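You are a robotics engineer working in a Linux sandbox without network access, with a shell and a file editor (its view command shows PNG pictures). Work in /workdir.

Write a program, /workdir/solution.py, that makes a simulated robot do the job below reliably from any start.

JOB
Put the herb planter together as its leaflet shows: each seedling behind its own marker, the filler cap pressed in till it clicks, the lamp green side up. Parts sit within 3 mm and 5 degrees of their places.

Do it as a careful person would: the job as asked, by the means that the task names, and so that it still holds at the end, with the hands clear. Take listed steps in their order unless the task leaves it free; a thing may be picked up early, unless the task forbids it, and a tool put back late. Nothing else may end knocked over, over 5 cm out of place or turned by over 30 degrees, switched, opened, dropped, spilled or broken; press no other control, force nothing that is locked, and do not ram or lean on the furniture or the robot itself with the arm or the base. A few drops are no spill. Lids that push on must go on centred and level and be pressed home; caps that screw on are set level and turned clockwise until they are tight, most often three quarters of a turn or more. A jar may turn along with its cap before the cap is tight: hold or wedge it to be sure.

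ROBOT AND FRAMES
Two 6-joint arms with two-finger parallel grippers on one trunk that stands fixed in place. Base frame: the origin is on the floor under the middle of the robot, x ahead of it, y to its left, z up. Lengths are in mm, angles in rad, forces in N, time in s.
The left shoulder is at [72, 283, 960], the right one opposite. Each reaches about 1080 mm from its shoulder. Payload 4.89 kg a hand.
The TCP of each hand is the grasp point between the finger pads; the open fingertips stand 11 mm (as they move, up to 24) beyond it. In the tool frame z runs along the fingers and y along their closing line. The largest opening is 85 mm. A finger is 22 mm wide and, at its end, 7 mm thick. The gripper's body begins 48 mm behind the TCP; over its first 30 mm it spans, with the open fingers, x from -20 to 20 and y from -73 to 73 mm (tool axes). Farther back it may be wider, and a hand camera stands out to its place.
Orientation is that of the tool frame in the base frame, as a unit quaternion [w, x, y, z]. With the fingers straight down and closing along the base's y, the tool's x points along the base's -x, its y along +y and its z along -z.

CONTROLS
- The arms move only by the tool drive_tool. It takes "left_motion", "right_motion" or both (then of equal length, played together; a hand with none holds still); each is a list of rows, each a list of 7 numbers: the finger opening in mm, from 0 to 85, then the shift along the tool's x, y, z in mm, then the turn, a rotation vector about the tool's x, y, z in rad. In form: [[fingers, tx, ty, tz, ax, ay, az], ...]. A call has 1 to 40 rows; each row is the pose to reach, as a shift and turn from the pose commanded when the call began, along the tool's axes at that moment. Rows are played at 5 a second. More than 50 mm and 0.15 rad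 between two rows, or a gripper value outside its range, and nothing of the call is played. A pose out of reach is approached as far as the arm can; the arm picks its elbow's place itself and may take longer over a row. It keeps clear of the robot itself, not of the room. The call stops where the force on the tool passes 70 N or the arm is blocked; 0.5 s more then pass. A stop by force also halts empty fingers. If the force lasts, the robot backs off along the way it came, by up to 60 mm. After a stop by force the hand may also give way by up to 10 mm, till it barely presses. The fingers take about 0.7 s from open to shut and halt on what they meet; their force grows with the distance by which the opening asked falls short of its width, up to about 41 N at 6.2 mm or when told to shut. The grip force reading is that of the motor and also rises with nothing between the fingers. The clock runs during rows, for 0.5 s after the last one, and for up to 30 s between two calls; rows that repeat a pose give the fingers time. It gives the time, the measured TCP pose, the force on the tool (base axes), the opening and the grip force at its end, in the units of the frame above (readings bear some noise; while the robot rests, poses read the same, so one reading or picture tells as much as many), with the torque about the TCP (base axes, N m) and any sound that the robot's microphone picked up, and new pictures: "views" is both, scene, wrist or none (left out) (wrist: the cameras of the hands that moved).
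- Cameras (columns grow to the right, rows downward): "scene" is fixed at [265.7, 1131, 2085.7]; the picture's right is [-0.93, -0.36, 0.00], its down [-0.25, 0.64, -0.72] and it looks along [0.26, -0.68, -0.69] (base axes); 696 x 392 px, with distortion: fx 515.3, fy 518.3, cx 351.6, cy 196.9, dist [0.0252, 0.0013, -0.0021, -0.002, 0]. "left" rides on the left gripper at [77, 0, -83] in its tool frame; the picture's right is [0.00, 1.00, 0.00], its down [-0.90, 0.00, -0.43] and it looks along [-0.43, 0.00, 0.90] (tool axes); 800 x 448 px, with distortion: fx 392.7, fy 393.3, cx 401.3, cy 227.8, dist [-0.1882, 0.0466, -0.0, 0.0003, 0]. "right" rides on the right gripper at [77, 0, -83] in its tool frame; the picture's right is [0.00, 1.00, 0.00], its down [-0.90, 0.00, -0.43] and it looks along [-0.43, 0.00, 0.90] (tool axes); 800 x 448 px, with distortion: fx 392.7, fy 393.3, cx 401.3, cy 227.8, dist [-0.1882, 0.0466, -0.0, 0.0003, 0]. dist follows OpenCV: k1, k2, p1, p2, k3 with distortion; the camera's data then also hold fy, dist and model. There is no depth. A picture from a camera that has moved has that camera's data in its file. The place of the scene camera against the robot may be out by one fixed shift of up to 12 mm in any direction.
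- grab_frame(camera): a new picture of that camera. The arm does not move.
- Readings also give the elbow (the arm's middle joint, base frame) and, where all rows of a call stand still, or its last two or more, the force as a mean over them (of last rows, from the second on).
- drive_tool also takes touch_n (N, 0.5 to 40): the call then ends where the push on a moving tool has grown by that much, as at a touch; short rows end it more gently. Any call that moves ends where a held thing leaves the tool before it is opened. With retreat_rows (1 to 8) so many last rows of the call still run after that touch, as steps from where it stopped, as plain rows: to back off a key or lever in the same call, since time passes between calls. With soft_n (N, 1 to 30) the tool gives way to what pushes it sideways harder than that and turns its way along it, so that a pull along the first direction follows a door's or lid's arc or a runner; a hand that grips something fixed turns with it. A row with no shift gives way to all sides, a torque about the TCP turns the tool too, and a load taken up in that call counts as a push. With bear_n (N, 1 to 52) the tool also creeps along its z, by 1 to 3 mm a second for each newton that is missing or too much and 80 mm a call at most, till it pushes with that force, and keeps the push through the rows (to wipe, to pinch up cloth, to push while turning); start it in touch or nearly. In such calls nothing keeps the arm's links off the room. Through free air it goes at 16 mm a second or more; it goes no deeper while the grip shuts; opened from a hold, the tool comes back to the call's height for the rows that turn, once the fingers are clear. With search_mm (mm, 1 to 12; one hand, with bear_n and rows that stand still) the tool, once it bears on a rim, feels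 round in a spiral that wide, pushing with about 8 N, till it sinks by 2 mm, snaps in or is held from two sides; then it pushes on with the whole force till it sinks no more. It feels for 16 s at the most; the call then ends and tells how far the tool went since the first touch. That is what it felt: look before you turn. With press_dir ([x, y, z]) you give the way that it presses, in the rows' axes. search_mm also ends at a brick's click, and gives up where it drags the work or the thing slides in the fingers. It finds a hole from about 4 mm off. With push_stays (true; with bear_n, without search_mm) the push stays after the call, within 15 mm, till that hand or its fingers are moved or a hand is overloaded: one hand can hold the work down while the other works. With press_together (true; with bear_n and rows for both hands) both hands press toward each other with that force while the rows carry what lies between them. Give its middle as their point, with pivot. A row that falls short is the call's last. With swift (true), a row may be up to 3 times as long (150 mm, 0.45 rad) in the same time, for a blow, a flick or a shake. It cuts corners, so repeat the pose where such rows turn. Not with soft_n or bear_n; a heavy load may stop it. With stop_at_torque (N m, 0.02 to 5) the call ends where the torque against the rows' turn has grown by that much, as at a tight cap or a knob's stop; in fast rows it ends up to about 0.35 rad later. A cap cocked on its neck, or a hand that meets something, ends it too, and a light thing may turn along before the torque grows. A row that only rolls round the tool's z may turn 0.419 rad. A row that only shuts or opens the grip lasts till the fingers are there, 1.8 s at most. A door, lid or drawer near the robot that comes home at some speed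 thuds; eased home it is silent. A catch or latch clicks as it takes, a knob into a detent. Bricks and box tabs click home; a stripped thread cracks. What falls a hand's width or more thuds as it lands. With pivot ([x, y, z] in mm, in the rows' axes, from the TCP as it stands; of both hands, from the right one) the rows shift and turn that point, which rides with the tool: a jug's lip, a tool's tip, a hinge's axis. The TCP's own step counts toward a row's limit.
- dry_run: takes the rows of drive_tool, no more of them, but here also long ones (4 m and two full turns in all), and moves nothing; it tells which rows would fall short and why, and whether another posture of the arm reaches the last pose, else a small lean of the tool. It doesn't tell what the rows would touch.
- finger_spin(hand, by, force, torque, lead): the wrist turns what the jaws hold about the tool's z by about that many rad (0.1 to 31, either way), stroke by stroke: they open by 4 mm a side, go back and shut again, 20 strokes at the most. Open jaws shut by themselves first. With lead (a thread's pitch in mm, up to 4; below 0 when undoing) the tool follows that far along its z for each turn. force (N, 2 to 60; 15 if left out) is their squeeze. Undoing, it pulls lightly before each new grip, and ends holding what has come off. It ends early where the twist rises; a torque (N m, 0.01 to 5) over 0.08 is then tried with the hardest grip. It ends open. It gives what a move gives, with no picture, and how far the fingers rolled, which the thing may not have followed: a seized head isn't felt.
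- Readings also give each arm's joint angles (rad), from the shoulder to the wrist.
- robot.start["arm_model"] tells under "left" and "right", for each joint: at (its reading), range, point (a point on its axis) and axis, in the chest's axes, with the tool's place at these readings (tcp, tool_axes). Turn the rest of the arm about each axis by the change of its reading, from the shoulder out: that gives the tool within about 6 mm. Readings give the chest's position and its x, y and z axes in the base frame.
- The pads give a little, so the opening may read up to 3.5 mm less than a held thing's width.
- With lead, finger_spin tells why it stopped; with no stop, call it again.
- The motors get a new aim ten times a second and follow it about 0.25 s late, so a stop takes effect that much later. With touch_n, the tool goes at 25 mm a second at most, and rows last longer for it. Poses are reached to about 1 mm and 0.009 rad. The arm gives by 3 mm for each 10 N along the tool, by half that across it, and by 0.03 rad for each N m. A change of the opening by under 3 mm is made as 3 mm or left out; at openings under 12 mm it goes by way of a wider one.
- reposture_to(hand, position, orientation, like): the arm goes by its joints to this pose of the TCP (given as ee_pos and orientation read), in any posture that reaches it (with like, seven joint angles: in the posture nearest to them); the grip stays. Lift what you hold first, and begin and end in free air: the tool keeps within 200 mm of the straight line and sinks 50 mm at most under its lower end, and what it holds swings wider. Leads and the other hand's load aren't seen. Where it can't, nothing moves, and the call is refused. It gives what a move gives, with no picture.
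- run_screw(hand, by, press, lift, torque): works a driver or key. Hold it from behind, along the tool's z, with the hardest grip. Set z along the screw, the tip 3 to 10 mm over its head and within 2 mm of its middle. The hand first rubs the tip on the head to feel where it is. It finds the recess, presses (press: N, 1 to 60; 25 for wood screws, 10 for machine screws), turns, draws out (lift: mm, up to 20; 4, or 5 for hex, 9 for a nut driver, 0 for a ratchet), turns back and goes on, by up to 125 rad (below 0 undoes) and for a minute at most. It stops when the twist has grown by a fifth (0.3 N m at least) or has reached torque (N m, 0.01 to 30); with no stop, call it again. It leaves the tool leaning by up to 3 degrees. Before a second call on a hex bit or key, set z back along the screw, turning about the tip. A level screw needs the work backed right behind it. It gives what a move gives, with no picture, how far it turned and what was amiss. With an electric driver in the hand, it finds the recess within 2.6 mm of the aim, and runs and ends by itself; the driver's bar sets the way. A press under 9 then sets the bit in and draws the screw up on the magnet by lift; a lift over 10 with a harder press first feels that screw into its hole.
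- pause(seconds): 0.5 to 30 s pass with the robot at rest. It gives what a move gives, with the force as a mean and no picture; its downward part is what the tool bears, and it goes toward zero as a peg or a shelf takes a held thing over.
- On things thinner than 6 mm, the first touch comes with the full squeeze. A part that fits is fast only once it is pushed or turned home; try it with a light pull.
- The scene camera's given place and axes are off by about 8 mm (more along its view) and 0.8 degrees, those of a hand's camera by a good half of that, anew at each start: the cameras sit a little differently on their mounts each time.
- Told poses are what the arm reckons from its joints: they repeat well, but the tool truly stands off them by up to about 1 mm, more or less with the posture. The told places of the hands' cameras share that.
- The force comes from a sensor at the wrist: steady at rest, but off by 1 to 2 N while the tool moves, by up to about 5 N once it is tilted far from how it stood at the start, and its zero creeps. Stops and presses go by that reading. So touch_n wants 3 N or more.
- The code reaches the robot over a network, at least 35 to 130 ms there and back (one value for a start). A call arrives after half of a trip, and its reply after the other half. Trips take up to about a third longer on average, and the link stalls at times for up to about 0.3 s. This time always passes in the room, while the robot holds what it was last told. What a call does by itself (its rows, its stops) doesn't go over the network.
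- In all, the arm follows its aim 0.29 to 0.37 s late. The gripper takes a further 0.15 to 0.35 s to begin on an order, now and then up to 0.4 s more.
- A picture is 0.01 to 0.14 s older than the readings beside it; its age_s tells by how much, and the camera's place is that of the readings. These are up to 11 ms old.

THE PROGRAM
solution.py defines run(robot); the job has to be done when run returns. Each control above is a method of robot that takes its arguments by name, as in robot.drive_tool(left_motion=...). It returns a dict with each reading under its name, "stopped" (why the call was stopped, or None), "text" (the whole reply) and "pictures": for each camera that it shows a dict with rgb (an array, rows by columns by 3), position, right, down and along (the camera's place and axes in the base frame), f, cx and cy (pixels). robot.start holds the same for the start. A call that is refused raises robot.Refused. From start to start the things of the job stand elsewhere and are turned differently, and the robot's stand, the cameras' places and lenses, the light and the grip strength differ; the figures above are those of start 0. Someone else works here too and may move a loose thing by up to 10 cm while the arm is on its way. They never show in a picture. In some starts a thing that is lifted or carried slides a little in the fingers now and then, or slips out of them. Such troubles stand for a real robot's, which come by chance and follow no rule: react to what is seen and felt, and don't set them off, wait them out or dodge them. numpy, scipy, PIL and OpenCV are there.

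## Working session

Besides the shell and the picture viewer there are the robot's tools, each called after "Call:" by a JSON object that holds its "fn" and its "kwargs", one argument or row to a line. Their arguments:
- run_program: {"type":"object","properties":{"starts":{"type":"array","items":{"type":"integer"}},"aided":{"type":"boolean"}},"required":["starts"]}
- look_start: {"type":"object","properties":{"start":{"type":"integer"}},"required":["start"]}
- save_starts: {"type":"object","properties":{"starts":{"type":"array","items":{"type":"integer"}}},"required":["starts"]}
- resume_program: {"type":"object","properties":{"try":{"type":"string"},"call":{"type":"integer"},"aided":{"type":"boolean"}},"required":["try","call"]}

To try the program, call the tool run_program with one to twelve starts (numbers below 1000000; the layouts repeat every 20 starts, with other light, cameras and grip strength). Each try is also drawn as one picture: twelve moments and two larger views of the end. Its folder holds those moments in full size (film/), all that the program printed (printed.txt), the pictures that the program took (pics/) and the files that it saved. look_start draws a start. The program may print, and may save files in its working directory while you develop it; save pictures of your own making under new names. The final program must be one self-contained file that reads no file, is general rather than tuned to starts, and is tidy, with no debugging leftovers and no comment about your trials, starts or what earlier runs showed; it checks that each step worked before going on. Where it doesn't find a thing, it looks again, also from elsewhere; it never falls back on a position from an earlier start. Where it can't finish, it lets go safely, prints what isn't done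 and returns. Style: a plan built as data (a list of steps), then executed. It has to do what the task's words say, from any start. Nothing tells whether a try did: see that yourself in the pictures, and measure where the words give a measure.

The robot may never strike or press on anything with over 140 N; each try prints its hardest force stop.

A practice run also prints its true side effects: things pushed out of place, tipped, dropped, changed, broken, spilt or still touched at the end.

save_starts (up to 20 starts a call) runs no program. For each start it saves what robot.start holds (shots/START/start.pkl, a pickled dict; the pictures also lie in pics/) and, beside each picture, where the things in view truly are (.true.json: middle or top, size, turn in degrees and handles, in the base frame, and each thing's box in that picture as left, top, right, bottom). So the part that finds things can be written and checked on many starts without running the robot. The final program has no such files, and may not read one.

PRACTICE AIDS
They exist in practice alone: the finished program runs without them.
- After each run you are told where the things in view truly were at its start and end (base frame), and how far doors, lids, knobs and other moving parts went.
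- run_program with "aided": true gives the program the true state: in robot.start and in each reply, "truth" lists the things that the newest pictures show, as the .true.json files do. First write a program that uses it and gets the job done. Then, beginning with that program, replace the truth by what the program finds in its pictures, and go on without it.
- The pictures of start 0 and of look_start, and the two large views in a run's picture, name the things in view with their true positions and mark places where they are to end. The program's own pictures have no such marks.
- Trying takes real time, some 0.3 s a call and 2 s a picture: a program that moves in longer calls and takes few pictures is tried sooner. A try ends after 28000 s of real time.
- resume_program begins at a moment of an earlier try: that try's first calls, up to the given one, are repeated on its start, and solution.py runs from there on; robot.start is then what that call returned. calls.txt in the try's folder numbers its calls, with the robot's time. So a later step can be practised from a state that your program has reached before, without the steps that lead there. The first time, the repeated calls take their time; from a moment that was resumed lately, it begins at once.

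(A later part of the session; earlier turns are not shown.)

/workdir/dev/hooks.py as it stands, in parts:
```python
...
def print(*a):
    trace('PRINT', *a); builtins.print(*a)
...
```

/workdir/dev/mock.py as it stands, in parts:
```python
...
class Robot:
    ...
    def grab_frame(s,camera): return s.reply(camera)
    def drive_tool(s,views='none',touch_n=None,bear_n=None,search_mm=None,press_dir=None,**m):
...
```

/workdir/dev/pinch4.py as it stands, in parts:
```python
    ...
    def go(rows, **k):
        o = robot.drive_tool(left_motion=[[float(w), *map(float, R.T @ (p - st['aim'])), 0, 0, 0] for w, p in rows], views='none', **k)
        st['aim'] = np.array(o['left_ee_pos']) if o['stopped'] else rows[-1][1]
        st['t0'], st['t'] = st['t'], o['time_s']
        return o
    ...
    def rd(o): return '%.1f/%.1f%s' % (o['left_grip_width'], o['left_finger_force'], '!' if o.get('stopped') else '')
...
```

```bash
cd /workdir && paste runs/049_start{401,406,202,102,119,300}/trace.txt | sed -E 's/[0-9]\.[0-9]{2}://g' | awk '{printf "%s %s |", $1,$2; for(i=0;i<6;i++) printf " %s %s |", $(3+4*i), $(4+4*i); print ""}'
```

```text
0 B | 31.3/2.7 31.3/2.5 | 32.0/0.1 32.0/0.1 | 32.0/1.3 32.0/1.4 | 31.8/1.2 31.8/0.8 | 32.0/1.5 32.0/2.2 | 32.4/1.3 32.4/1.5 |
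0 C | 32.0/2.1 32.0/2.4 | 31.3/0.7 31.3/0.4 | 32.0/1.9 32.0/1.7 | 31.5/1.9 31.5/2.1 | 31.7/0.8 31.7/2.2 | 32.1/1.4 32.1/1.5 |
0 D | 30.9/3.2 30.9/3.4 | 30.3/1.1 30.3/0.6 | 32.0/0.9 32.0/0.4 | 31.1/2.9 31.1/3.1 | 31.2/2.0 31.2/2.2 | 31.2/3.2 31.2/3.6 |
0 B | 31.3/3.2 31.3/2.9 | 31.6/0.9 31.6/0.7 | 31.6/0.9 31.6/1.3 | 31.5/2.1 31.5/1.7 | 31.7/1.3 31.7/1.5 | 32.1/2.1 32.1/2.3 |
0 C | 31.6/1.8 31.6/2.1 | 31.6/0.9 31.6/0.4 | 32.4/0.7 32.4/0.9 | 30.4/2.7 30.4/2.6 | 31.2/1.4 31.2/2.0 | 31.5/2.2 31.5/2.5 |
0 D | 32.0/0.0 32.0/0.0 | 29.9/0.8 29.9/0.7 | 31.2/1.4 31.2/1.2 | 31.1/2.2 31.1/2.2 | 31.2/2.2 31.2/2.6 | 31.5/2.6 31.5/1.9 |
0 B | 30.9/0.0 30.9/0.1 | 31.3/0.4 31.3/0.4 | 31.6/0.9 31.6/1.5 | 32.5/0.6 32.5/0.6 | 31.7/1.4 31.7/2.0 | 32.4/1.8 32.4/2.3 |
0 C | 30.9/0.0 30.9/0.0 | 31.3/0.4 31.3/0.4 | 33.6/0.0 34.0/0.2 | 32.5/0.0 32.5/0.1 | 32.5/2.3 32.8/1.4 | 32.1/1.5 32.1/1.5 |
0 D | 29.9/0.7 29.9/0.5 | 31.3/0.1 31.3/0.2 | 32.0/0.4 32.0/1.2 | 30.8/0.5 30.8/0.6 | 30.7/2.6 30.7/2.9 | 31.2/3.0 31.2/3.0 |
0 B | 31.3/0.0 31.3/0.0 | 31.3/0.2 31.3/0.1 | 31.6/1.0 31.6/1.7 | 31.5/0.4 31.8/0.8 | 32.0/1.3 32.0/1.4 | 32.1/1.5 32.1/2.6 |
0 C | 31.3/0.0 31.3/0.0 | 31.3/0.0 31.3/0.1 | 32.0/0.8 32.0/1.0 | 30.8/0.7 30.8/0.8 | 31.7/1.0 31.7/1.7 | 31.5/2.9 31.5/2.1 |
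0 D | 30.3/0.9 30.3/0.9 | 30.9/0.6 30.9/0.5 | 30.8/1.8 30.8/1.7 | 30.4/1.3 30.4/0.7 | 31.2/2.0 31.2/1.8 | 31.5/2.7 31.5/2.5 |
0 B | 31.3/0.1 31.3/0.0 | 31.6/0.1 31.6/0.0 | 32.0/0.8 32.0/1.2 | 31.5/0.2 31.5/0.2 | 31.7/1.8 31.7/1.7 | 32.4/1.6 32.4/1.5 |
0 C | 31.3/0.0 31.3/0.1 | 31.6/0.1 31.6/0.0 | 31.6/0.9 31.6/0.9 | 31.5/1.4 31.5/0.5 | 33.3/0.8 32.8/1.1 | 32.1/2.1 32.1/2.2 |
0 D | 30.3/0.2 30.3/0.4 | 30.9/0.3 30.9/0.8 | 31.2/0.9 31.2/1.1 | 31.8/0.1 31.8/0.0 | 30.7/2.5 30.7/2.0 | 32.1/1.1 32.1/0.2 |
1 C | 32.6/3.5 31.6/2.2 | 31.3/1.9 31.3/1.6 | 32.0/1.7 32.0/1.6 | 31.5/2.0 31.5/1.6 | 33.3/1.0 33.3/0.6 | 32.1/2.1 32.1/2.4 |
1 D | 41.1/0.1 40.8/0.1 | 32.0/1.8 32.0/1.6 | 31.2/2.4 31.2/2.5 | 31.1/2.6 31.1/2.2 | 31.2/2.7 31.2/3.0 | 31.2/3.0 31.2/3.5 |
1 B | 31.6/2.3 31.6/2.1 | 31.6/1.3 31.6/2.3 | 32.0/1.7 32.0/2.2 | 31.5/1.5 31.5/2.3 | 32.8/0.3 32.8/0.3 | 32.1/2.1 32.1/2.5 |
1 C | 32.3/0.1 32.3/0.1 | 33.3/1.0 33.3/0.5 | 32.4/1.3 32.4/1.3 | 32.9/0.1 33.2/0.9 | 31.2/0.8 31.2/1.4 | 31.5/2.1 31.5/1.8 |
1 D | 29.9/1.2 29.9/0.9 | 32.3/1.2 32.3/1.2 | 31.2/2.5 31.2/1.8 | 30.8/2.2 30.8/3.0 | 30.7/1.4 30.7/1.1 | 31.2/3.2 31.2/3.4 |
1 B | 31.3/0.5 31.3/0.5 | 37.7/0.1 38.1/0.1 | 32.0/1.0 32.0/1.9 | 31.8/1.6 31.8/1.2 | 31.2/1.3 31.2/1.2 | 32.1/2.4 32.1/1.6 |
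1 C | 31.3/0.4 31.3/0.8 | 31.6/2.0 31.6/1.7 | 31.6/2.0 31.6/1.5 | 31.5/2.1 31.5/1.5 | 31.7/1.0 31.7/1.3 | 31.5/2.0 31.5/2.6 |
1 D | 32.0/0.0 32.0/0.1 | 32.0/1.1 32.0/1.5 | 31.6/2.3 31.6/1.9 | 31.1/2.1 31.1/1.9 | 30.7/1.5 30.7/2.0 | 31.5/2.7 31.5/1.9 |
1 B | 31.3/0.2 31.3/0.9 | 31.6/1.8 31.6/1.8 | 32.0/1.8 32.0/1.3 | 31.8/2.0 31.5/1.8 | 31.2/0.8 31.2/0.8 | 32.4/1.7 32.4/1.9 |
1 C | 31.6/0.0 31.6/0.9 | 33.3/0.4 33.3/0.3 | 32.0/1.7 32.0/1.8 | 33.2/1.5 32.9/1.3 | 31.2/1.2 31.2/1.1 | 32.1/1.9 32.1/1.8 |
1 D | 32.0/0.0 32.0/0.0 | 30.9/2.4 30.9/2.9 | 32.0/1.4 32.0/0.9 | 30.8/2.6 30.8/2.5 | 30.7/1.5 30.7/1.1 | 32.1/1.2 32.1/0.4 |
1 B | 31.6/0.3 31.6/0.2 | 31.6/2.5 31.6/2.6 | 32.0/1.6 32.0/1.9 | 31.8/1.8 31.8/1.9 | 31.2/1.2 31.2/1.1 | 31.5/1.1 31.5/1.4 |
1 C | 31.6/0.8 31.6/0.6 | 33.3/1.0 33.3/0.7 | 31.6/1.8 31.6/2.0 | 31.5/1.3 31.5/1.8 | 31.2/0.9 31.2/0.5 | 30.9/1.9 31.2/2.3 |
1 D | 32.3/0.1 32.3/0.1 | 32.0/1.1 32.0/0.9 | 31.6/1.9 31.6/2.0 | 31.5/2.7 31.1/2.5 | 30.7/1.2 30.7/0.9 | 31.5/1.1 31.5/0.6 |
1 B | 31.6/0.1 31.6/0.4 | 31.6/2.6 31.6/2.3 | 32.0/1.4 32.0/1.4 | 31.8/1.9 31.8/1.6 | 32.0/0.0 32.0/0.2 | 32.1/0.3 32.1/0.8 |
2 D | 31.3/0.0 31.3/0.0 | 32.0/1.2 32.0/1.6 | 31.2/5.9 40.8/0.1! | 30.8/2.7 30.8/2.6 | 31.7/2.7 31.7/2.8 | 32.1/0.5 32.1/1.0 |
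2 B | 31.3/0.1 31.3/0.0 | 31.6/1.7 31.6/1.6 | 31.6/0.9 31.6/1.2 | 31.8/1.4 31.8/1.5 | 32.0/1.8 32.0/1.6 | 31.2/1.2 31.2/1.1 |
2 C | 31.3/0.0 31.3/0.2 | 32.0/0.1 32.0/0.1 | 32.0/1.3 32.0/0.9 | 31.5/2.2 31.5/2.0 | 31.2/2.3 31.2/2.7 | 31.5/1.2 31.5/0.7 |
2 D | 30.3/0.3 30.3/0.6 | 31.6/0.1 32.0/0.9 | 31.6/1.1 31.6/1.2 | 31.1/2.0 31.1/2.7 | 30.7/2.3 30.7/2.4 | 32.7/0.0 32.7/0.6 |
2 B | 31.6/0.1 31.6/0.1 | 30.9/0.6 30.9/0.6 | 31.2/1.4 31.2/1.5 | 31.5/1.6 31.5/2.0 | 32.0/1.3 32.0/1.4 | 31.2/0.7 31.2/1.0 |
2 C | 31.6/0.1 31.6/0.0 | 31.3/0.3 31.3/0.1 | 31.6/0.9 31.6/0.6 | 32.9/0.1 32.9/0.0 | 31.7/1.8 31.7/1.7 | 31.5/0.7 31.5/0.5 |
2 D | 30.9/0.7 30.9/0.3 | 32.0/0.1 32.0/0.0 | 30.4/1.8 30.4/2.3 | 30.4/0.7 30.4/0.7 | 31.2/2.2 31.2/2.4 | 30.0/2.3 30.0/2.0 |
2 B | 31.6/0.0 31.6/0.1 | 31.3/0.4 31.3/0.6 | 32.0/0.9 32.0/0.5 | 31.1/0.6 31.1/0.4 | 31.7/1.5 31.7/1.4 | 31.2/0.7 31.2/1.0 |
2 C | 31.6/0.1 31.6/0.1 | 31.3/0.6 31.3/1.0 | 31.2/1.2 31.2/0.6 | 31.5/0.4 31.5/0.2 | 32.8/0.0 32.8/0.1 | 32.7/0.1 32.7/0.1 |
2 D | 29.9/1.0 29.9/0.7 | 31.6/0.1 32.0/0.5 | 31.2/1.7 31.2/1.1 | 30.8/0.2 30.8/0.3 | 29.9/0.8 29.9/1.2 | 30.9/1.3 30.9/1.6 |
2 B | 31.3/0.2 31.3/0.7 | 30.9/0.2 30.9/0.2 | 31.6/1.2 31.6/1.0 | 30.8/1.3 30.8/0.5 | 31.2/0.9 31.2/1.0 | 32.7/0.1 32.7/0.1 |
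2 C | 31.3/0.4 31.3/0.5 | 31.3/0.4 31.3/1.2 | 32.0/0.7 32.0/0.9 | 31.1/0.6 31.1/0.5 | 31.7/1.2 31.7/0.6 | 31.5/0.9 31.5/0.8 |
2 D | 30.3/0.5 30.3/1.1 | 30.3/0.7 30.3/0.7 | 32.0/1.2 31.6/0.6 | 30.4/1.2 30.4/1.0 | 32.5/0.0 32.5/0.0 | 30.9/0.7 30.9/0.5 |
2 B | 31.3/0.0 31.3/0.1 | 31.6/0.2 31.6/0.6 | 31.2/1.2 31.2/0.9 | 31.5/0.6 31.5/0.5 | 31.7/0.6 31.7/0.9 | 31.2/1.1 31.2/1.3 |
2 C | 31.3/0.0 31.3/0.0 | 31.6/0.9 31.6/0.4 | 31.6/0.8 31.6/0.5 | 31.5/0.8 31.5/1.0 | 30.7/0.9 30.7/0.6 | 31.5/0.8 31.5/0.6 |
```

```bash
cd /workdir && cp dev/pinch4.py solution.py && cat >> solution.py <<'EOF'
PLUGS = (0, 1, 2)
import pickle
def plug(robot, go, st, spot, rng, rd, f, n):
    Z = np.array([0, 0, 1.0])
    if n == 2:
        for force in (2, 3):
            o = robot.finger_spin(hand='left', by=-0.1, force=force, lead=-1)
            print('spin', force, '%.2f' % (o['time_s'] - st['t']), rd(o), o['left_ee_pos'], o['text'][:400].replace('\n', ' | '), file=f)
            st['aim'] = np.array(o['left_ee_pos']); st['t'] = o['time_s']
            o = robot.pause(seconds=1); print('pause', rd(o), file=f)
            o = go([(o['left_grip_width'], st['aim'])] * 4); print('hold', rd(o), file=f); f.flush()
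            go([(47, st['aim'])] * 4); go([(47, spot)] * 2)
        return True
    for k in range(4):
        p = spot + rng.uniform(-1, 1, 3) * [1, 0.8, 0.5]
        w = (80, 47)[n]
        go([(w, st['aim'])] * 2 + [(w, p)] * 2)
        o = go([(31, p + 0.6 * Z)]); t0 = st['t0']; out = ['%.2f:%s' % (o['time_s'] - t0, rd(o))]
        frames = []
        for j in range(14):
            g = robot.grab_frame(camera='left'); pic = g['pictures']['left']
            if j == 0 and k == 0: print({a: b for a, b in pic.items() if a != 'rgb'}, g['taken'], g['text'][:300], file=f)
            frames.append((g['taken'], pic.get('age_s'), pic['rgb'][200:448, 250:550].copy()))
        o = robot.pause(seconds=0.5); out.append('%.2f:%s' % (o['time_s'] - t0, rd(o))); st['t'] = o['time_s']
        pickle.dump((t0, frames), open('frames%d%d.pkl' % (n, k), 'wb'))
        print(n, *out, file=f); f.flush()
    go([(47, st['aim'])] * 3)
    return True
EOF
```

```text
(no output)
```

Call:
{"fn": "run_program", "kwargs": {
  "starts": [401,406],
  "aided": true
}}

```text
start 401: the program ran to its end; ended at 102 s after 159 calls; force stops 0; side effects: herb plug mint broken; picture: runs/050_start401/film.png
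truly, at the start (base frame, mm): planter trough middle [790.0, 50.0, 787.0], turned -90.0 degrees; water-level float middle [820.0, -370.0, 811.0], turned -90.0 degrees; planter deck middle [790.0, -205.0, 772.0], turned 0.0 degrees; net cup middle [675.0, 330.0, 785.0], turned -90.0 degrees; sage seedling middle [675.0, 255.0, 814.0], turned -90.0 degrees; sage marker middle [675.0, 410.0, 785.0], turned -90.0 degrees; net cup middle [750.0, 330.0, 785.0], turned -90.0 degrees; dill seedling middle [750.0, 255.0, 812.0], turned -90.0 degrees; dill marker middle [750.0, 410.0, 785.0], turned -90.0 degrees; net cup middle [1014.0, 385.0, 777.0], turned -29.0 degrees; mint seedling middle [825.0, 255.0, 810.0], turned -90.0 degrees; mint marker middle [825.0, 410.0, 785.0], turned -90.0 degrees; lamp post middle [665.0, -370.0, 857.0], turned -90.0 degrees; lamp post middle [735.0, -370.0, 857.0], turned -90.0 degrees; grow lamp middle [790.0, -317.0, 778.0], turned 0.0 degrees; filler cap middle [905.0, -367.0, 767.0], turned 0.0 degrees
truly, at the end (base frame, mm): planter trough middle [790.0, 50.0, 787.0], turned -90.0 degrees; water-level float middle [820.0, -370.0, 811.0], turned -90.0 degrees; planter deck middle [790.0, -205.0, 772.0], turned 0.0 degrees; net cup middle [675.0, 330.0, 785.0], turned -90.0 degrees; sage seedling middle [675.0, 255.0, 814.0], turned -90.0 degrees; sage marker middle [675.0, 410.0, 785.0], turned -90.0 degrees; net cup middle [750.0, 330.0, 785.0], turned -90.0 degrees; dill seedling middle [750.0, 255.0, 812.0], turned -90.0 degrees; dill marker middle [750.0, 410.0, 785.0], turned -90.0 degrees; net cup middle [1014.0, 385.0, 777.0], turned -29.0 degrees; mint seedling middle [825.0, 256.0, 810.0], turned -79.0 degrees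; mint marker middle [825.0, 410.0, 785.0], turned -90.0 degrees; lamp post middle [665.0, -370.0, 857.0], turned -90.0 degrees; lamp post middle [735.0, -370.0, 857.0], turned -90.0 degrees; grow lamp middle [790.0, -317.0, 778.0], turned 0.0 degrees; filler cap middle [905.0, -367.0, 767.0], turned 0.0 degrees

start 406: the program ran to its end; ended at 107 s after 159 calls; force stops 0; side effects: herb plug dill broken; herb plug mint broken; picture: runs/050_start406/film.png
truly, at the start (base frame, mm): planter trough middle [790.0, 0.0, 787.0], turned -90.0 degrees; water-level float middle [820.0, -420.0, 811.0], turned -90.0 degrees; planter deck middle [790.0, -255.0, 772.0], turned 0.0 degrees; net cup middle [675.0, 280.0, 785.0], turned -90.0 degrees; sage seedling middle [675.0, 205.0, 814.0], turned -90.0 degrees; sage marker middle [675.0, 360.0, 785.0], turned -90.0 degrees; net cup middle [750.0, 280.0, 785.0], turned -90.0 degrees; dill seedling middle [750.0, 205.0, 812.0], turned -90.0 degrees; dill marker middle [750.0, 360.0, 785.0], turned -90.0 degrees; net cup middle [825.0, 280.0, 785.0], turned -90.0 degrees; mint seedling middle [825.0, 205.0, 810.0], turned -90.0 degrees; mint marker middle [825.0, 360.0, 785.0], turned -90.0 degrees; lamp post middle [665.0, -420.0, 857.0], turned -90.0 degrees; lamp post middle [735.0, -420.0, 857.0], turned -90.0 degrees; grow lamp middle [790.0, -367.0, 778.0], turned 0.0 degrees; filler cap middle [905.0, -417.0, 767.0], turned 0.0 degrees
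truly, at the end (base frame, mm): planter trough middle [790.0, 0.0, 787.0], turned -90.0 degrees; water-level float middle [820.0, -420.0, 811.0], turned -90.0 degrees; planter deck middle [790.0, -255.0, 772.0], turned 0.0 degrees; net cup middle [675.0, 280.0, 785.0], turned -90.0 degrees; sage seedling middle [675.0, 205.0, 814.0], turned -90.0 degrees; sage marker middle [675.0, 360.0, 785.0], turned -90.0 degrees; net cup middle [750.0, 280.0, 785.0], turned -90.0 degrees; dill seedling middle [750.0, 205.0, 812.0], turned -90.0 degrees; dill marker middle [750.0, 360.0, 785.0], turned -90.0 degrees; net cup middle [825.0, 280.0, 785.0], turned -90.0 degrees; mint seedling middle [825.0, 206.0, 810.0], turned -79.0 degrees; mint marker middle [825.0, 360.0, 785.0], turned -90.0 degrees; lamp post middle [665.0, -420.0, 857.0], turned -90.0 degrees; lamp post middle [735.0, -420.0, 857.0], turned -90.0 degrees; grow lamp middle [790.0, -367.0, 778.0], turned 0.0 degrees; filler cap middle [905.0, -417.0, 767.0], turned 0.0 degrees
```

```bash
cd /workdir && for s in 401 406; do cut -c1-700 runs/050_start$s/trace.txt; done; ls runs/050_start406 | head -20
```

```text
{'position': array([598.6, 254.7, 918.1]), 'right': array([ 0.0018,  1.    , -0.0016]), 'down': array([ 0.9024, -0.001 ,  0.4309]), 'along': array([ 0.4309, -0.0023, -0.9024]), 'f': 392.7, 'cx': 401.3, 'cy': 227.8, 'fy': 393.3, 'dist': array([-0.1882,  0.0466, -0.    ,  0.0003,  0.    ]), 'model': 'radial', 'age_s': 0.052}  taken
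0 1.50:31.6/2.1 4.50:31.6/1.8
0 1.90:31.6/1.9 4.80:31.6/2.7
0 1.50:31.6/2.6 4.40:31.6/2.6
0 1.70:31.3/2.7 4.60:31.3/3.2
{'position': array([673.7, 254.4, 917.1]), 'right': array([ 0.0016,  1.    , -0.0017]), 'down': array([ 9.025e-01, -8.000e-04,  4.308e-01]), 'along': array([ 0.4308, -0.0022, -0.9025]), 'f': 392.7, 'cx': 401.3, 'cy': 227.8, 'fy': 393.3, 'dist': array([-0.1882,  0.0466, -0.    ,  0.0003,  0.    ]), 'model': 'radial', 'age_s': 0.053}  taken
1 1.50:32.0/2.4 4.40:32.0/2.4
1 1.50:31.3/2.9 4.40:31.3/2.1
1 1.30:32.0/2.1 4.30:32.0/2.4
1 1.50:30.9/3.3 4.50:30.9/3.1
spin 2 5.20 19.0/0.1 [825.1, 255.0, 835.5] time_s: 81.9 | left_ee_pos: [825.1, 255.0, 835.5] | left_orientation: [0.001, -0.049, 0.999, -0.001] | left_contact_force: [0.2, 0.8, 0.4] | left_mean force: [0.2, 0.78, 0.42] | left_ft_torque: [-0.1, 0.02, 0.01] | left_grip_width: 19.0 | left_finger_force: 0.1 | left_joint angles: [0.04, 0.838, 0.0, 1.171, 2.012, 1.571, 0.138] | left_elbow: [376.1, 400.0, 1244.2] | right_ee_pos: [544.8, -131.8, 1040.4] | right_orienta
pause 19.0/0.0
hold 19.0/0.0
spin 3 5.50 19.0/0.1 [824.8, 255.6, 833.7] time_s: 93.7 | left_ee_pos: [824.8, 255.6, 833.7] | left_orientation: [0.001, -0.1, 0.995, -0.001] | left_contact_force: [-0.1, 0.9, 0.8] | left_mean force: [-0.12, 0.53, 0.46] | left_ft_torque: [-0.1, -0.02, 0.0] | left_grip_width: 19.0 | left_finger_force: 0.1 | left_joint angles: [0.04, 0.84, 0.0, 1.175, 2.016, 1.569, 0.239] | left_elbow: [376.1, 401.0, 1243.9] | right_ee_pos: [544.8, -131.8, 1040.4] | right_orienta
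pause 19.0/0.0
hold 19.0/0.0
{'position': array([598.6, 204.4, 917.8]), 'right': array([-8.0e-04,  1.0e+00, -1.8e-03]), 'down': array([0.9034, 0.0015, 0.4288]), 'along': array([ 0.4288, -0.0012, -0.9034]), 'f': 392.7, 'cx': 401.3, 'cy': 227.8, 'fy': 393.3, 'dist': array([-0.1882,  0.0466, -0.    ,  0.0003,  0.    ]), 'model': 'radial', 'age_s': 0.126}  taken
0 2.00:30.9/2.2 5.00:30.9/2.6
0 1.80:31.6/1.5 4.80:31.6/2.1
0 1.70:31.3/1.5 4.80:31.3/2.1
0 1.80:31.6/1.4 4.80:31.6/2.1
{'position': array([672.6, 204.8, 917.5]), 'right': array([-5.0e-04,  1.0e+00, -2.1e-03]), 'down': array([0.9031, 0.0013, 0.4294]), 'along': array([ 0.4294, -0.0017, -0.9031]), 'f': 392.7, 'cx': 401.3, 'cy': 227.8, 'fy': 393.3, 'dist': array([-0.1882,  0.0466, -0.    ,  0.0003,  0.    ]), 'model': 'radial', 'age_s': 0.123}  taken
1 2.10:31.3/0.1! 5.10:31.3/0.7
1 1.40:31.6/0.2 4.40:31.6/0.7
1 1.40:31.6/0.5 4.50:31.6/1.2
1 1.60:31.6/0.2 4.60:31.6/0.5
spin 2 5.80 19.0/0.1 [825.1, 204.7, 836.0] time_s: 86.4 | left_ee_pos: [825.1, 204.7, 836.0] | left_orientation: [0.0, -0.049, 0.999, -0.001] | left_contact_force: [-0.2, -0.2, 0.2] | left_mean force: [-0.34, -0.32, 0.19] | left_ft_torque: [0.04, -0.02, 0.0] | left_grip_width: 19.0 | left_finger_force: 0.1 | left_joint angles: [0.105, 0.867, 0.0, 1.117, 1.984, 1.569, 0.202] | left_elbow: [382.0, 379.0, 1235.1] | right_ee_pos: [616.1, -202.4, 1103.8] | right_ori
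pause 19.0/0.1
hold 19.0/0.0
spin 3 6.00 19.0/0.1 [824.7, 205.6, 834.1] time_s: 98.8 | left_ee_pos: [824.7, 205.6, 834.1] | left_orientation: [0.0, -0.098, 0.995, -0.001] | left_contact_force: [0.1, -0.2, 0.3] | left_mean force: [-0.23, -0.26, 0.29] | left_ft_torque: [0.02, 0.02, 0.0] | left_grip_width: 19.0 | left_finger_force: 0.1 | left_joint angles: [0.103, 0.867, 0.0, 1.121, 1.99, 1.569, 0.3] | left_elbow: [382.0, 380.2, 1235.0] | right_ee_pos: [616.1, -202.4, 1103.8] | right_orientat
pause 19.0/0.1
hold 19.0/0.0
calls.txt
film
film.png
frames00.pkl
frames01.pkl
frames02.pkl
frames03.pkl
frames10.pkl
frames11.pkl
frames12.pkl
frames13.pkl
pics
printed.txt
solution.py
trace.txt
```

```bash
cd /workdir && for s in 401 406 102; do echo $s; head -32 runs/049_start$s/trace.txt | awk '{printf "%s%s %s %s; ", $1,$2,$3,$4} END{print ""}'; done; ls runs | tail -60 | tr '\n' ' '; cat dev/pinch.py; head -20 runs/040_*/trace.txt | cut -c1-200 | head -40
```

```text
401
0B 2.30:31.3/2.7 1.10:31.3/2.5; 0C 2.30:32.0/2.1 1.10:32.0/2.4; 0D 2.10:30.9/3.2 1.10:30.9/3.4; 0B 2.20:31.3/3.2 1.10:31.3/2.9; 0C 2.30:31.6/1.8 1.10:31.6/2.1; 0D 2.70:32.0/0.0 1.10:32.0/0.0; 0B 2.10:30.9/0.0 1.10:30.9/0.1; 0C 2.10:30.9/0.0 1.10:30.9/0.0; 0D 2.10:29.9/0.7 1.10:29.9/0.5; 0B 2.10:31.3/0.0 1.10:31.3/0.0; 0C 2.30:31.3/0.0 1.10:31.3/0.0; 0D 2.10:30.3/0.9 1.10:30.3/0.9; 0B 2.10:31.3/0.1 1.10:31.3/0.0; 0C 2.20:31.3/0.0 1.00:31.3/0.1; 0D 2.20:30.3/0.2 1.10:30.3/0.4; 1C 2.70:32.6/3.5 1.70:31.6/2.2; 1D 2.90:41.1/0.1 1.70:40.8/0.1; 1B 2.30:31.6/2.3 1.10:31.6/2.1; 1C 2.90:32.3/0.1 1.10:32.3/0.1; 1D 2.10:29.9/1.2 1.10:29.9/0.9; 1B 2.50:31.3/0.5 1.00:31.3/0.5; 1C 2.10:31.3/0.4 1.10:31.3/0.8; 1D 2.30:32.0/0.0 1.10:32.0/0.1; 1B 2.10:31.3/0.2 1.10:31.3/0.9; 1C 2.30:31.6/0.0 1.10:31.6/0.9; 1D 2.30:32.0/0.0 1.10:32.0/0.0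; 1B 2.10:31.6/0.3 1.10:31.6/0.2; 1C 2.20:31.6/0.8 1.10:31.6/0.6; 1D 2.30:32.3/0.1 1.10:32.3/0.1; 1B 2.10:31.6/0.1 1.10:31.6/0.4; 2D 2.30:31.3/0.0 1.10:31.3/0.0; 2B 2.10:31.3/0.1 1.10:31.3/0.0; 
406
0B 2.80:32.0/0.1 1.20:32.0/0.1; 0C 2.40:31.3/0.7 1.20:31.3/0.4; 0D 2.20:30.3/1.1 1.20:30.3/0.6; 0B 2.20:31.6/0.9 1.20:31.6/0.7; 0C 2.40:31.6/0.9 1.20:31.6/0.4; 0D 2.40:29.9/0.8 1.20:29.9/0.7; 0B 2.10:31.3/0.4 1.20:31.3/0.4; 0C 2.20:31.3/0.4 1.20:31.3/0.4; 0D 3.00:31.3/0.1 1.20:31.3/0.2; 0B 2.20:31.3/0.2 1.10:31.3/0.1; 0C 2.20:31.3/0.0 1.20:31.3/0.1; 0D 2.20:30.9/0.6 1.20:30.9/0.5; 0B 2.20:31.6/0.1 1.20:31.6/0.0; 0C 2.10:31.6/0.1 1.20:31.6/0.0; 0D 2.20:30.9/0.3 1.20:30.9/0.8; 1C 2.20:31.3/1.9 1.20:31.3/1.6; 1D 2.40:32.0/1.8 1.20:32.0/1.6; 1B 2.20:31.6/1.3 1.20:31.6/2.3; 1C 2.80:33.3/1.0 1.20:33.3/0.5; 1D 2.90:32.3/1.2 1.10:32.3/1.2; 1B 3.50:37.7/0.1 1.90:38.1/0.1; 1C 2.10:31.6/2.0 1.20:31.6/1.7; 1D 2.40:32.0/1.1 1.20:32.0/1.5; 1B 2.20:31.6/1.8 1.20:31.6/1.8; 1C 3.00:33.3/0.4 1.20:33.3/0.3; 1D 2.20:30.9/2.4 1.20:30.9/2.9; 1B 2.40:31.6/2.5 1.20:31.6/2.6; 1C 3.00:33.3/1.0 1.20:33.3/0.7; 1D 2.40:32.0/1.1 1.20:32.0/0.9; 1B 2.00:31.6/2.6 1.20:31.6/2.3; 2D 2.40:32.0/1.2 1.20:32.0/1.6; 2B 2.20:31.6/1.7 1.20:31.6/1.6; 
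102
0B 2.40:31.8/1.2 1.10:31.8/0.8; 0C 2.10:31.5/1.9 1.00:31.5/2.1; 0D 2.00:31.1/2.9 1.20:31.1/3.1; 0B 2.30:31.5/2.1 1.00:31.5/1.7; 0C 2.60:30.4/2.7 1.10:30.4/2.6; 0D 2.10:31.1/2.2 1.00:31.1/2.2; 0B 2.60:32.5/0.6 1.10:32.5/0.6; 0C 2.50:32.5/0.0 1.10:32.5/0.1; 0D 2.00:30.8/0.5 1.10:30.8/0.6; 0B 2.00:31.5/0.4 1.10:31.8/0.8; 0C 2.10:30.8/0.7 1.00:30.8/0.8; 0D 2.00:30.4/1.3 1.10:30.4/0.7; 0B 2.30:31.5/0.2 1.00:31.5/0.2; 0C 2.00:31.5/1.4 1.10:31.5/0.5; 0D 2.70:31.8/0.1 1.00:31.8/0.0; 1C 2.10:31.5/2.0 1.00:31.5/1.6; 1D 2.10:31.1/2.6 1.00:31.1/2.2; 1B 2.00:31.5/1.5 1.10:31.5/2.3; 1C 2.60:32.9/0.1 1.10:33.2/0.9; 1D 2.30:30.8/2.2 1.00:30.8/3.0; 1B 2.00:31.8/1.6 1.10:31.8/1.2; 1C 2.00:31.5/2.1 1.00:31.5/1.5; 1D 2.10:31.1/2.1 1.00:31.1/1.9; 1B 2.00:31.8/2.0 1.10:31.5/1.8; 1C 2.70:33.2/1.5 1.10:32.9/1.3; 1D 2.20:30.8/2.6 1.10:30.8/2.5; 1B 2.10:31.8/1.8 1.00:31.8/1.9; 1C 2.20:31.5/1.3 1.10:31.5/1.8; 1D 2.30:31.5/2.7 1.00:31.1/2.5; 1B 2.00:31.8/1.9 1.10:31.8/1.6; 2D 2.00:30.8/2.7 1.10:30.8/2.6; 2B 2.10:31.8/1.4 1.00:31.8/1.5; 
029_start201 029_start202 029_start204 029_start209 029_start213 029_start216 030_start201 030_start216 031_start201 032_start201 033_start201 034_start201 035_start201 036_start201 037_start202 038_start202 039_start202 040_start201 041_start102 041_start104 041_start113 041_start119 041_start201 041_start216 042_start201 043_start300 043_start303 043_start305 043_start307 043_start308 043_start312 043_start314 043_start318 044_start307 045_start307 046_start401 046_start402 046_start403 046_start406 046_start409 046_start410 046_start411 046_start413 046_start415 046_start416 046_start417 047_start202 047_start401 047_start406 048_start202 048_start401 048_start406 049_start102 049_start119 049_start202 049_start300 049_start401 049_start406 050_start401 050_start406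 import numpy as np
from scipy.spatial.transform import Rotation
def run(robot):
    f = open('trace.txt', 'w'); rng = np.random.default_rng(SEED)
    w, x, y, z = robot.start['left_orientation']; R = Rotation.from_quat([x, y, z, w]).as_matrix()
    st = dict(aim=np.array(robot.start['left_ee_pos']), t=0)
    def go(rows):
        o = robot.drive_tool(left_motion=[[float(w), *map(float, R.T @ (p - st['aim'])), 0, 0, 0] for w, p in rows], views='none')
        st['aim'] = np.array(o['left_ee_pos']) if o['stopped'] else rows[-1][1]
        st['dt'], st['t'] = o['time_s'] - st['t'], o['time_s']
        return o
    def rd(o): return '%.1f/%.1f%s' % (o['left_grip_width'], o['left_finger_force'], '!(%.1f)' % st['dt'] if o.get('stopped') else '')
    Z = np.array([0, 0, 1.0]); home = st['aim'].copy() + globals().get('OFF', 0)
    for n, (name, count, dz, closing) in enumerate(TESTS):
        spot = home + [75.0 * n, 0.0, dz]
        if n:
            a, b = st['aim'], spot
            go([(47, a + h * Z) for h in (25, 50, 70, 70)] + [(47, a + (b - a) * s + 70 * Z) for s in (0.33, 0.66, 1, 1, 1)] + [(47, b + h * Z) for h in (55, 40, 25, 15, 8, 3, 0, 0)])
        out = []; events = 0
        for k in range(count):
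            p = spot + rng.uniform(-1, 1, 3) * [1, 0.8, 0.5]
            go([(47, st['aim'])] * 2 + [(47, p)] * 2); out.append('|')
            for stage in closing:
                stage = [(w or o['left_grip_width'], h) for w, h in stage]; o = go([(w, p + h * Z) for w, h in stage])
                if stage[0][0] < 37: out.append(rd(o))
                if o['stopped']: events += 1; out.append(rd(robot.pause(seconds=0.5)))
            if LIFT and k % LIFT == 0 and not o['stopped']:
                w = stage[-1][0]
                o = go([(w, p + h * Z) for h in (4, 15, 33, 51, 62, 66, 66)])
                if not o['stopped']: o = go([(w, p + 66 * Z + [0, y, 0]) for y in (4, 16, 40, 64, 76, 80, 76, 64, 40, 16, 4, 0, 0)])
                out.append('up ' + rd(o))
                if 1:
                    v = robot.grab_frame(camera='left')
                    out.append(str([(t['foot_top_z'][0] - round(p[2] - home[2]) - 824, t['tilt']) for t in v['truth'] if 'seedling' in t['name'] and 'board' not in t['name'] and abs(t['centre'][0] - p[0]) < 30 and t['centre'][1] > 200]))
                events += bool(o['stopped'])
                o = go([(w, p + h * Z) for h in (55, 40, 28, 20, 15, 10, 5, 2, 0.5, 0.5)])
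                if o['stopped']: events += 1; out.append('down ' + rd(o))
            if events > 1: break
        go([(47, st['aim'])] * 3)
        print(name, k + 1, 'events %d' % events, *out, file=f); f.flush()
def still(*asks): return [[(w, 0)] * 4 for w in asks]
def rising(w, rise=0.4): return [[(w, rise * k) for k in range(1, 6)] + [(w, 5 * rise)] * 3]
31+0.7 18 events 0 | 30.7/2.6 30.7/2.1 up 30.7/2.5 [(1.0, 1)] | 31.2/2.2 31.2/2.8 | 31.7/2.6 31.7/2.6 | 32.0/2.1 32.0/1.8 | 31.7/2.0 31.7/2.3 | 32.0/1.9 32.0/2.2 | 31.7/1.6 31.7/2.4 up 31.7/2.3 [(0.0,
30.5+0.7 18 events 0 | 31.7/1.7 31.7/2.4 up 31.7/2.1 [(1.0, 0)] | 31.2/1.9 31.2/2.4 | 29.6/3.5 29.6/4.5 | 31.2/2.5 31.2/2.4 | 31.7/2.2 31.7/1.9 | 31.2/2.1 31.2/2.2 | 31.7/1.5 31.7/1.9 up 31.7/1.8 [(1.
30+0.8 18 events 0 | 29.6/3.9 29.6/3.7 up 29.6/4.0 [(0.0, 0)] | 30.1/3.6 30.1/3.5 | 30.7/2.8 30.7/3.4 | 30.1/3.8 30.1/4.1 | 30.7/2.7 30.7/2.9 | 29.6/4.3 29.6/4.3 | 31.2/2.0 31.2/2.4 up 31.2/2.2 [(1.0,
```

```bash
cd /workdir && cp dev/pinch4.py solution.py && cat >> solution.py <<'EOF'
PLUGS = (0, 1, 2)
def plug(robot, go, st, spot, rng, rd, f, n):
    Z = np.array([0, 0, 1.0])
    out = []
    for k in range((14, 14, 10)[n]):
        p = spot + rng.uniform(-1, 1, 3) * [1, 0.8, 0.5]
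        go([(47, st['aim'])] + [(47, p)] * 2)
        a, b = ((31, 32.4), (31, 31.9), (31, 31))[n]
        rows = [[a, 0, 0, 0, 0, 0, 0.06], [b, 0, 0, 0, 0, 0, 0]] + [[b, 0, 0, 0, 0, 0, 0]] * 2
        o = robot.drive_tool(left_motion=rows, views='none')
        out.append('%.1f:%s' % (o['time_s'] - st['t'], rd(o)))
        o = robot.pause(seconds=1.2); st['t'] = o['time_s']; out.append(rd(o) + ' |')
    print(n, *out, file=f); f.flush()
    go([(47, st['aim'])] * 3)
    return True
EOF
```

```text
(no output)
```

Call:
{"fn": "run_program", "kwargs": {
  "starts": [401,406,102],
  "aided": true
}}

```text
start 401: the program ran to its end; ended at 226 s after 128 calls; force stops 0; side effects: herb plug mint broken; picture: runs/051_start401/film.png
truly, at the start (base frame, mm): planter trough middle [790.0, 50.0, 787.0], turned -90.0 degrees; water-level float middle [820.0, -370.0, 811.0], turned -90.0 degrees; planter deck middle [790.0, -205.0, 772.0], turned 0.0 degrees; net cup middle [675.0, 330.0, 785.0], turned -90.0 degrees; sage seedling middle [675.0, 255.0, 814.0], turned -90.0 degrees; sage marker middle [675.0, 410.0, 785.0], turned -90.0 degrees; net cup middle [750.0, 330.0, 785.0], turned -90.0 degrees; dill seedling middle [750.0, 255.0, 812.0], turned -90.0 degrees; dill marker middle [750.0, 410.0, 785.0], turned -90.0 degrees; net cup middle [1014.0, 385.0, 777.0], turned -29.0 degrees; mint seedling middle [825.0, 255.0, 810.0], turned -90.0 degrees; mint marker middle [825.0, 410.0, 785.0], turned -90.0 degrees; lamp post middle [665.0, -370.0, 857.0], turned -90.0 degrees; lamp post middle [735.0, -370.0, 857.0], turned -90.0 degrees; grow lamp middle [790.0, -317.0, 778.0], turned 0.0 degrees; filler cap middle [905.0, -367.0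, 767.0], turned 0.0 degrees
truly, at the end (base frame, mm): planter trough middle [790.0, 50.0, 787.0], turned -90.0 degrees; water-level float middle [820.0, -370.0, 811.0], turned -90.0 degrees; planter deck middle [790.0, -205.0, 772.0], turned 0.0 degrees; net cup middle [675.0, 330.0, 785.0], turned -90.0 degrees; sage seedling middle [675.0, 255.0, 814.0], turned -72.0 degrees; sage marker middle [675.0, 410.0, 785.0], turned -90.0 degrees; net cup middle [750.0, 330.0, 785.0], turned -90.0 degrees; dill seedling middle [750.0, 256.0, 812.0], turned -69.0 degrees; dill marker middle [750.0, 410.0, 785.0], turned -90.0 degrees; net cup middle [1014.0, 385.0, 777.0], turned -29.0 degrees; mint seedling middle [825.0, 256.0, 810.0], turned -72.0 degrees; mint marker middle [825.0, 410.0, 785.0], turned -90.0 degrees; lamp post middle [665.0, -370.0, 857.0], turned -90.0 degrees; lamp post middle [735.0, -370.0, 857.0], turned -90.0 degrees; grow lamp middle [790.0, -317.0, 778.0], turned 0.0 degrees; filler cap middle [905.0, -367.0, 767.0], turned 0.0 degrees

start 406: the program ran to its end; ended at 232 s after 128 calls; force stops 0; side effects: herb plug mint broken; picture: runs/051_start406/film.png
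truly, at the start (base frame, mm): planter trough middle [790.0, 0.0, 787.0], turned -90.0 degrees; water-level float middle [820.0, -420.0, 811.0], turned -90.0 degrees; planter deck middle [790.0, -255.0, 772.0], turned 0.0 degrees; net cup middle [675.0, 280.0, 785.0], turned -90.0 degrees; sage seedling middle [675.0, 205.0, 814.0], turned -90.0 degrees; sage marker middle [675.0, 360.0, 785.0], turned -90.0 degrees; net cup middle [750.0, 280.0, 785.0], turned -90.0 degrees; dill seedling middle [750.0, 205.0, 812.0], turned -90.0 degrees; dill marker middle [750.0, 360.0, 785.0], turned -90.0 degrees; net cup middle [825.0, 280.0, 785.0], turned -90.0 degrees; mint seedling middle [825.0, 205.0, 810.0], turned -90.0 degrees; mint marker middle [825.0, 360.0, 785.0], turned -90.0 degrees; lamp post middle [665.0, -420.0, 857.0], turned -90.0 degrees; lamp post middle [735.0, -420.0, 857.0], turned -90.0 degrees; grow lamp middle [790.0, -367.0, 778.0], turned 0.0 degrees; filler cap middle [905.0, -417.0, 767.0], turned 0.0 degrees
truly, at the end (base frame, mm): planter trough middle [790.0, 0.0, 787.0], turned -90.0 degrees; water-level float middle [820.0, -420.0, 811.0], turned -90.0 degrees; planter deck middle [790.0, -255.0, 772.0], turned 0.0 degrees; net cup middle [675.0, 280.0, 785.0], turned -90.0 degrees; sage seedling middle [675.0, 206.0, 814.0], turned -75.0 degrees; sage marker middle [675.0, 360.0, 785.0], turned -90.0 degrees; net cup middle [750.0, 280.0, 785.0], turned -90.0 degrees; dill seedling middle [750.0, 205.0, 812.0], turned -68.0 degrees; dill marker middle [750.0, 360.0, 785.0], turned -90.0 degrees; net cup middle [825.0, 280.0, 785.0], turned -90.0 degrees; mint seedling middle [825.0, 205.0, 810.0], turned -72.0 degrees; mint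 marker middle [825.0, 360.0, 785.0], turned -90.0 degrees; lamp post middle [665.0, -420.0, 857.0], turned -90.0 degrees; lamp post middle [735.0, -420.0, 857.0], turned -90.0 degrees; grow lamp middle [790.0, -367.0, 778.0], turned 0.0 degrees; filler cap middle [905.0, -417.0, 767.0], turned 0.0 degrees

start 102: the program ran to its end; ended at 216 s after 128 calls; force stops 0; side effects: herb plug mint broken; picture: runs/051_start102/film.png
truly, at the start (base frame, mm): planter trough middle [790.0, 50.0, 787.0], turned -90.0 degrees; water-level float middle [820.0, -370.0, 811.0], turned -90.0 degrees; planter deck middle [790.0, -205.0, 772.0], turned 0.0 degrees; net cup middle [675.0, 330.0, 785.0], turned -90.0 degrees; sage seedling middle [675.0, 255.0, 814.0], turned -90.0 degrees; sage marker middle [675.0, 410.0, 785.0], turned -90.0 degrees; net cup middle [750.0, 330.0, 785.0], turned -90.0 degrees; dill seedling middle [750.0, 255.0, 812.0], turned -90.0 degrees; dill marker middle [750.0, 410.0, 785.0], turned -90.0 degrees; net cup middle [920.0, 309.0, 777.0], turned -134.0 degrees; mint seedling middle [825.0, 255.0, 810.0], turned -90.0 degrees; mint marker middle [825.0, 410.0, 785.0], turned -90.0 degrees; lamp post middle [665.0, -370.0, 857.0], turned -90.0 degrees; lamp post middle [735.0, -370.0, 857.0], turned -90.0 degrees; grow lamp middle [790.0, -317.0, 778.0], turned 0.0 degrees; filler cap middle [905.0, -367.0, 767.0], turned 0.0 degrees
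truly, at the end (base frame, mm): planter trough middle [790.0, 50.0, 787.0], turned -90.0 degrees; water-level float middle [820.0, -370.0, 811.0], turned -90.0 degrees; planter deck middle [790.0, -205.0, 772.0], turned 0.0 degrees; net cup middle [675.0, 330.0, 785.0], turned -90.0 degrees; sage seedling middle [675.0, 254.0, 814.0], turned -64.0 degrees; sage marker middle [675.0, 410.0, 785.0], turned -90.0 degrees; net cup middle [750.0, 330.0, 785.0], turned -90.0 degrees; dill seedling middle [750.0, 255.0, 812.0], turned -62.0 degrees; dill marker middle [750.0, 410.0, 785.0], turned -90.0 degrees; net cup middle [920.0, 309.0, 777.0], turned -134.0 degrees; mint seedling middle [825.0, 255.0, 810.0], turned -77.0 degrees; mint marker middle [825.0, 410.0, 785.0], turned -90.0 degrees; lamp post middle [665.0, -370.0, 857.0], turned -90.0 degrees; lamp post middle [735.0, -370.0, 857.0], turned -90.0 degrees; grow lamp middle [790.0, -317.0, 778.0], turned 0.0 degrees; filler cap middle [905.0, -367.0, 767.0], turned 0.0 degrees
```

```bash
cd /workdir && for s in 401 406 102; do echo $s; cat runs/051_start$s/trace.txt; done
```

```text
401
0 1.5:32.6/1.5 32.6/0.8 | 2.1:32.0/2.6 32.0/2.1 | 2.2:32.6/1.8 32.6/1.6 | 2.4:32.3/0.0 32.3/0.4 | 1.5:32.3/0.0 32.3/0.0 | 1.5:32.3/0.2 32.3/0.0 | 1.5:32.3/0.1 32.3/0.1 | 1.5:32.3/0.0 32.3/0.1 | 1.5:32.3/0.0 32.3/0.1 | 1.5:32.3/0.3 32.3/0.1 | 1.5:32.3/0.6 32.3/0.2 | 1.5:32.3/0.1 32.3/0.4 | 1.5:32.6/0.6 32.6/0.2 | 1.5:32.6/0.4 32.6/0.2 |
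1 1.5:32.3/2.0 32.3/1.5 | 2.4:32.6/3.7 32.3/1.4 | 2.1:31.6/2.3 31.6/2.1 | 1.5:32.0/1.5 32.0/1.7 | 1.5:32.3/0.6 32.3/1.5 | 2.1:30.3/2.4 30.3/3.0 | 2.1:32.3/0.8 32.3/0.3 | 1.5:32.3/0.9 32.3/1.1 | 1.5:31.6/0.9 31.6/1.0 | 1.5:32.0/0.8 32.0/0.8 | 1.5:32.3/0.7 32.3/0.9 | 2.1:33.3/0.1 41.1/0.0 | 1.5:32.0/0.1 32.0/0.2 | 1.5:32.0/1.0 32.0/0.5 |
2 1.5:32.0/2.2 32.0/2.0 | 1.5:31.6/2.5 31.6/2.6 | 2.3:31.6/0.1! 31.6/0.6 | 1.5:30.9/0.9 30.9/1.0 | 1.5:31.3/0.9 31.3/0.4 | 1.5:31.3/0.3 31.3/0.2 | 1.5:31.6/0.6 31.6/1.0 | 1.5:31.6/1.3 31.6/0.7 | 1.6:30.9/0.5 30.9/0.8 | 1.5:31.3/0.1 31.3/0.6 |
406
0 1.6:32.6/1.0 32.6/1.1 | 2.6:32.6/0.0 32.6/0.6 | 2.3:32.6/0.4 32.6/1.0 | 1.6:32.6/0.0 32.6/0.1 | 1.6:32.6/0.0 32.6/0.0 | 1.6:32.6/0.1 32.6/0.0 | 1.6:32.6/0.1 32.6/0.0 | 1.6:32.6/0.1 32.6/0.1 | 1.6:32.6/0.1 32.6/0.2 | 1.6:32.6/0.1 32.6/0.1 | 1.6:32.6/0.1 32.6/0.0 | 1.6:32.6/0.0 32.6/0.1 | 1.6:32.3/1.2 32.3/0.9 | 1.6:32.3/0.9 32.3/0.7 |
1 1.6:32.0/1.4 32.0/1.8 | 1.6:32.3/1.2 32.3/1.1 | 2.2:31.6/1.5 31.6/1.6 | 1.6:32.0/1.5 32.0/1.1 | 1.6:32.0/1.8 32.0/0.6 | 2.3:31.3/1.4 31.3/1.4 | 2.3:33.7/0.2 33.7/0.0 | 1.6:31.6/1.0 31.6/1.6 | 1.6:32.0/0.7 32.0/0.7 | 1.6:32.0/0.2 32.0/0.8 | 1.6:32.3/0.3 32.3/1.0 | 1.6:32.3/1.2 32.3/0.5 | 1.6:31.6/0.6 31.6/0.5 | 1.6:31.6/0.8 31.6/0.4 |
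2 1.6:30.9/2.6 30.9/2.2 | 1.9:31.3/0.1! 31.6/0.5 | 1.6:31.6/1.2 31.6/0.6 | 1.6:30.9/0.4 30.9/0.8 | 1.6:31.3/0.7 31.3/1.0 | 1.6:31.3/0.9 31.3/0.9 | 1.6:31.6/0.7 31.6/0.9 | 1.6:31.6/1.1 31.6/0.4 | 1.6:30.9/0.8 30.9/0.9 | 1.6:31.3/0.7 31.3/0.3 |
102
0 2.0:32.9/0.6 32.9/1.3 | 1.4:32.9/1.2 32.9/0.5 | 2.3:33.9/5.1 32.9/1.2 | 1.5:32.9/0.9 32.9/1.1 | 2.1:32.9/2.6 32.5/0.4 | 1.5:32.9/1.4 32.9/0.7 | 2.4:32.9/0.1 33.2/1.0 | 1.4:32.5/0.6 32.5/1.4 | 1.5:32.5/1.2 32.5/0.3 | 1.4:32.9/0.5 32.9/0.3 | 1.5:32.9/0.4 32.9/0.4 | 1.4:33.2/0.7 33.2/0.7 | 1.4:33.2/0.4 33.2/0.4 | 1.5:32.5/0.3 32.5/0.5 |
1 1.5:31.8/1.4 31.8/1.8 | 1.5:32.5/1.5 32.5/1.2 | 2.1:32.5/0.8 32.5/1.0 | 1.5:31.5/0.7 31.5/1.2 | 1.4:31.8/1.2 31.8/0.8 | 1.5:31.8/0.9 32.5/0.7 | 1.4:32.5/0.7 32.5/0.3 | 1.5:31.5/0.8 31.5/0.8 | 1.5:31.5/0.8 31.5/0.7 | 1.5:31.8/0.7 31.8/0.4 | 1.5:31.8/0.5 31.8/0.3 | 1.4:32.5/0.2 32.5/0.2 | 1.5:32.5/0.4 32.5/0.7 | 1.5:31.5/0.9 31.5/1.3 |
2 2.2:31.5/0.0! 31.5/0.2 | 1.4:30.8/0.8 30.8/0.3 | 1.5:31.1/0.8 31.1/0.9 | 1.5:31.1/0.4 31.1/0.8 | 1.4:31.5/1.1 31.5/0.2 | 1.5:31.5/0.3 31.5/0.3 | 1.4:31.5/0.2 31.5/0.1 | 1.5:31.5/0.0 31.5/0.1 | 1.4:31.5/0.0 31.5/0.2 | 1.5:30.8/1.1 30.8/0.9 |
```

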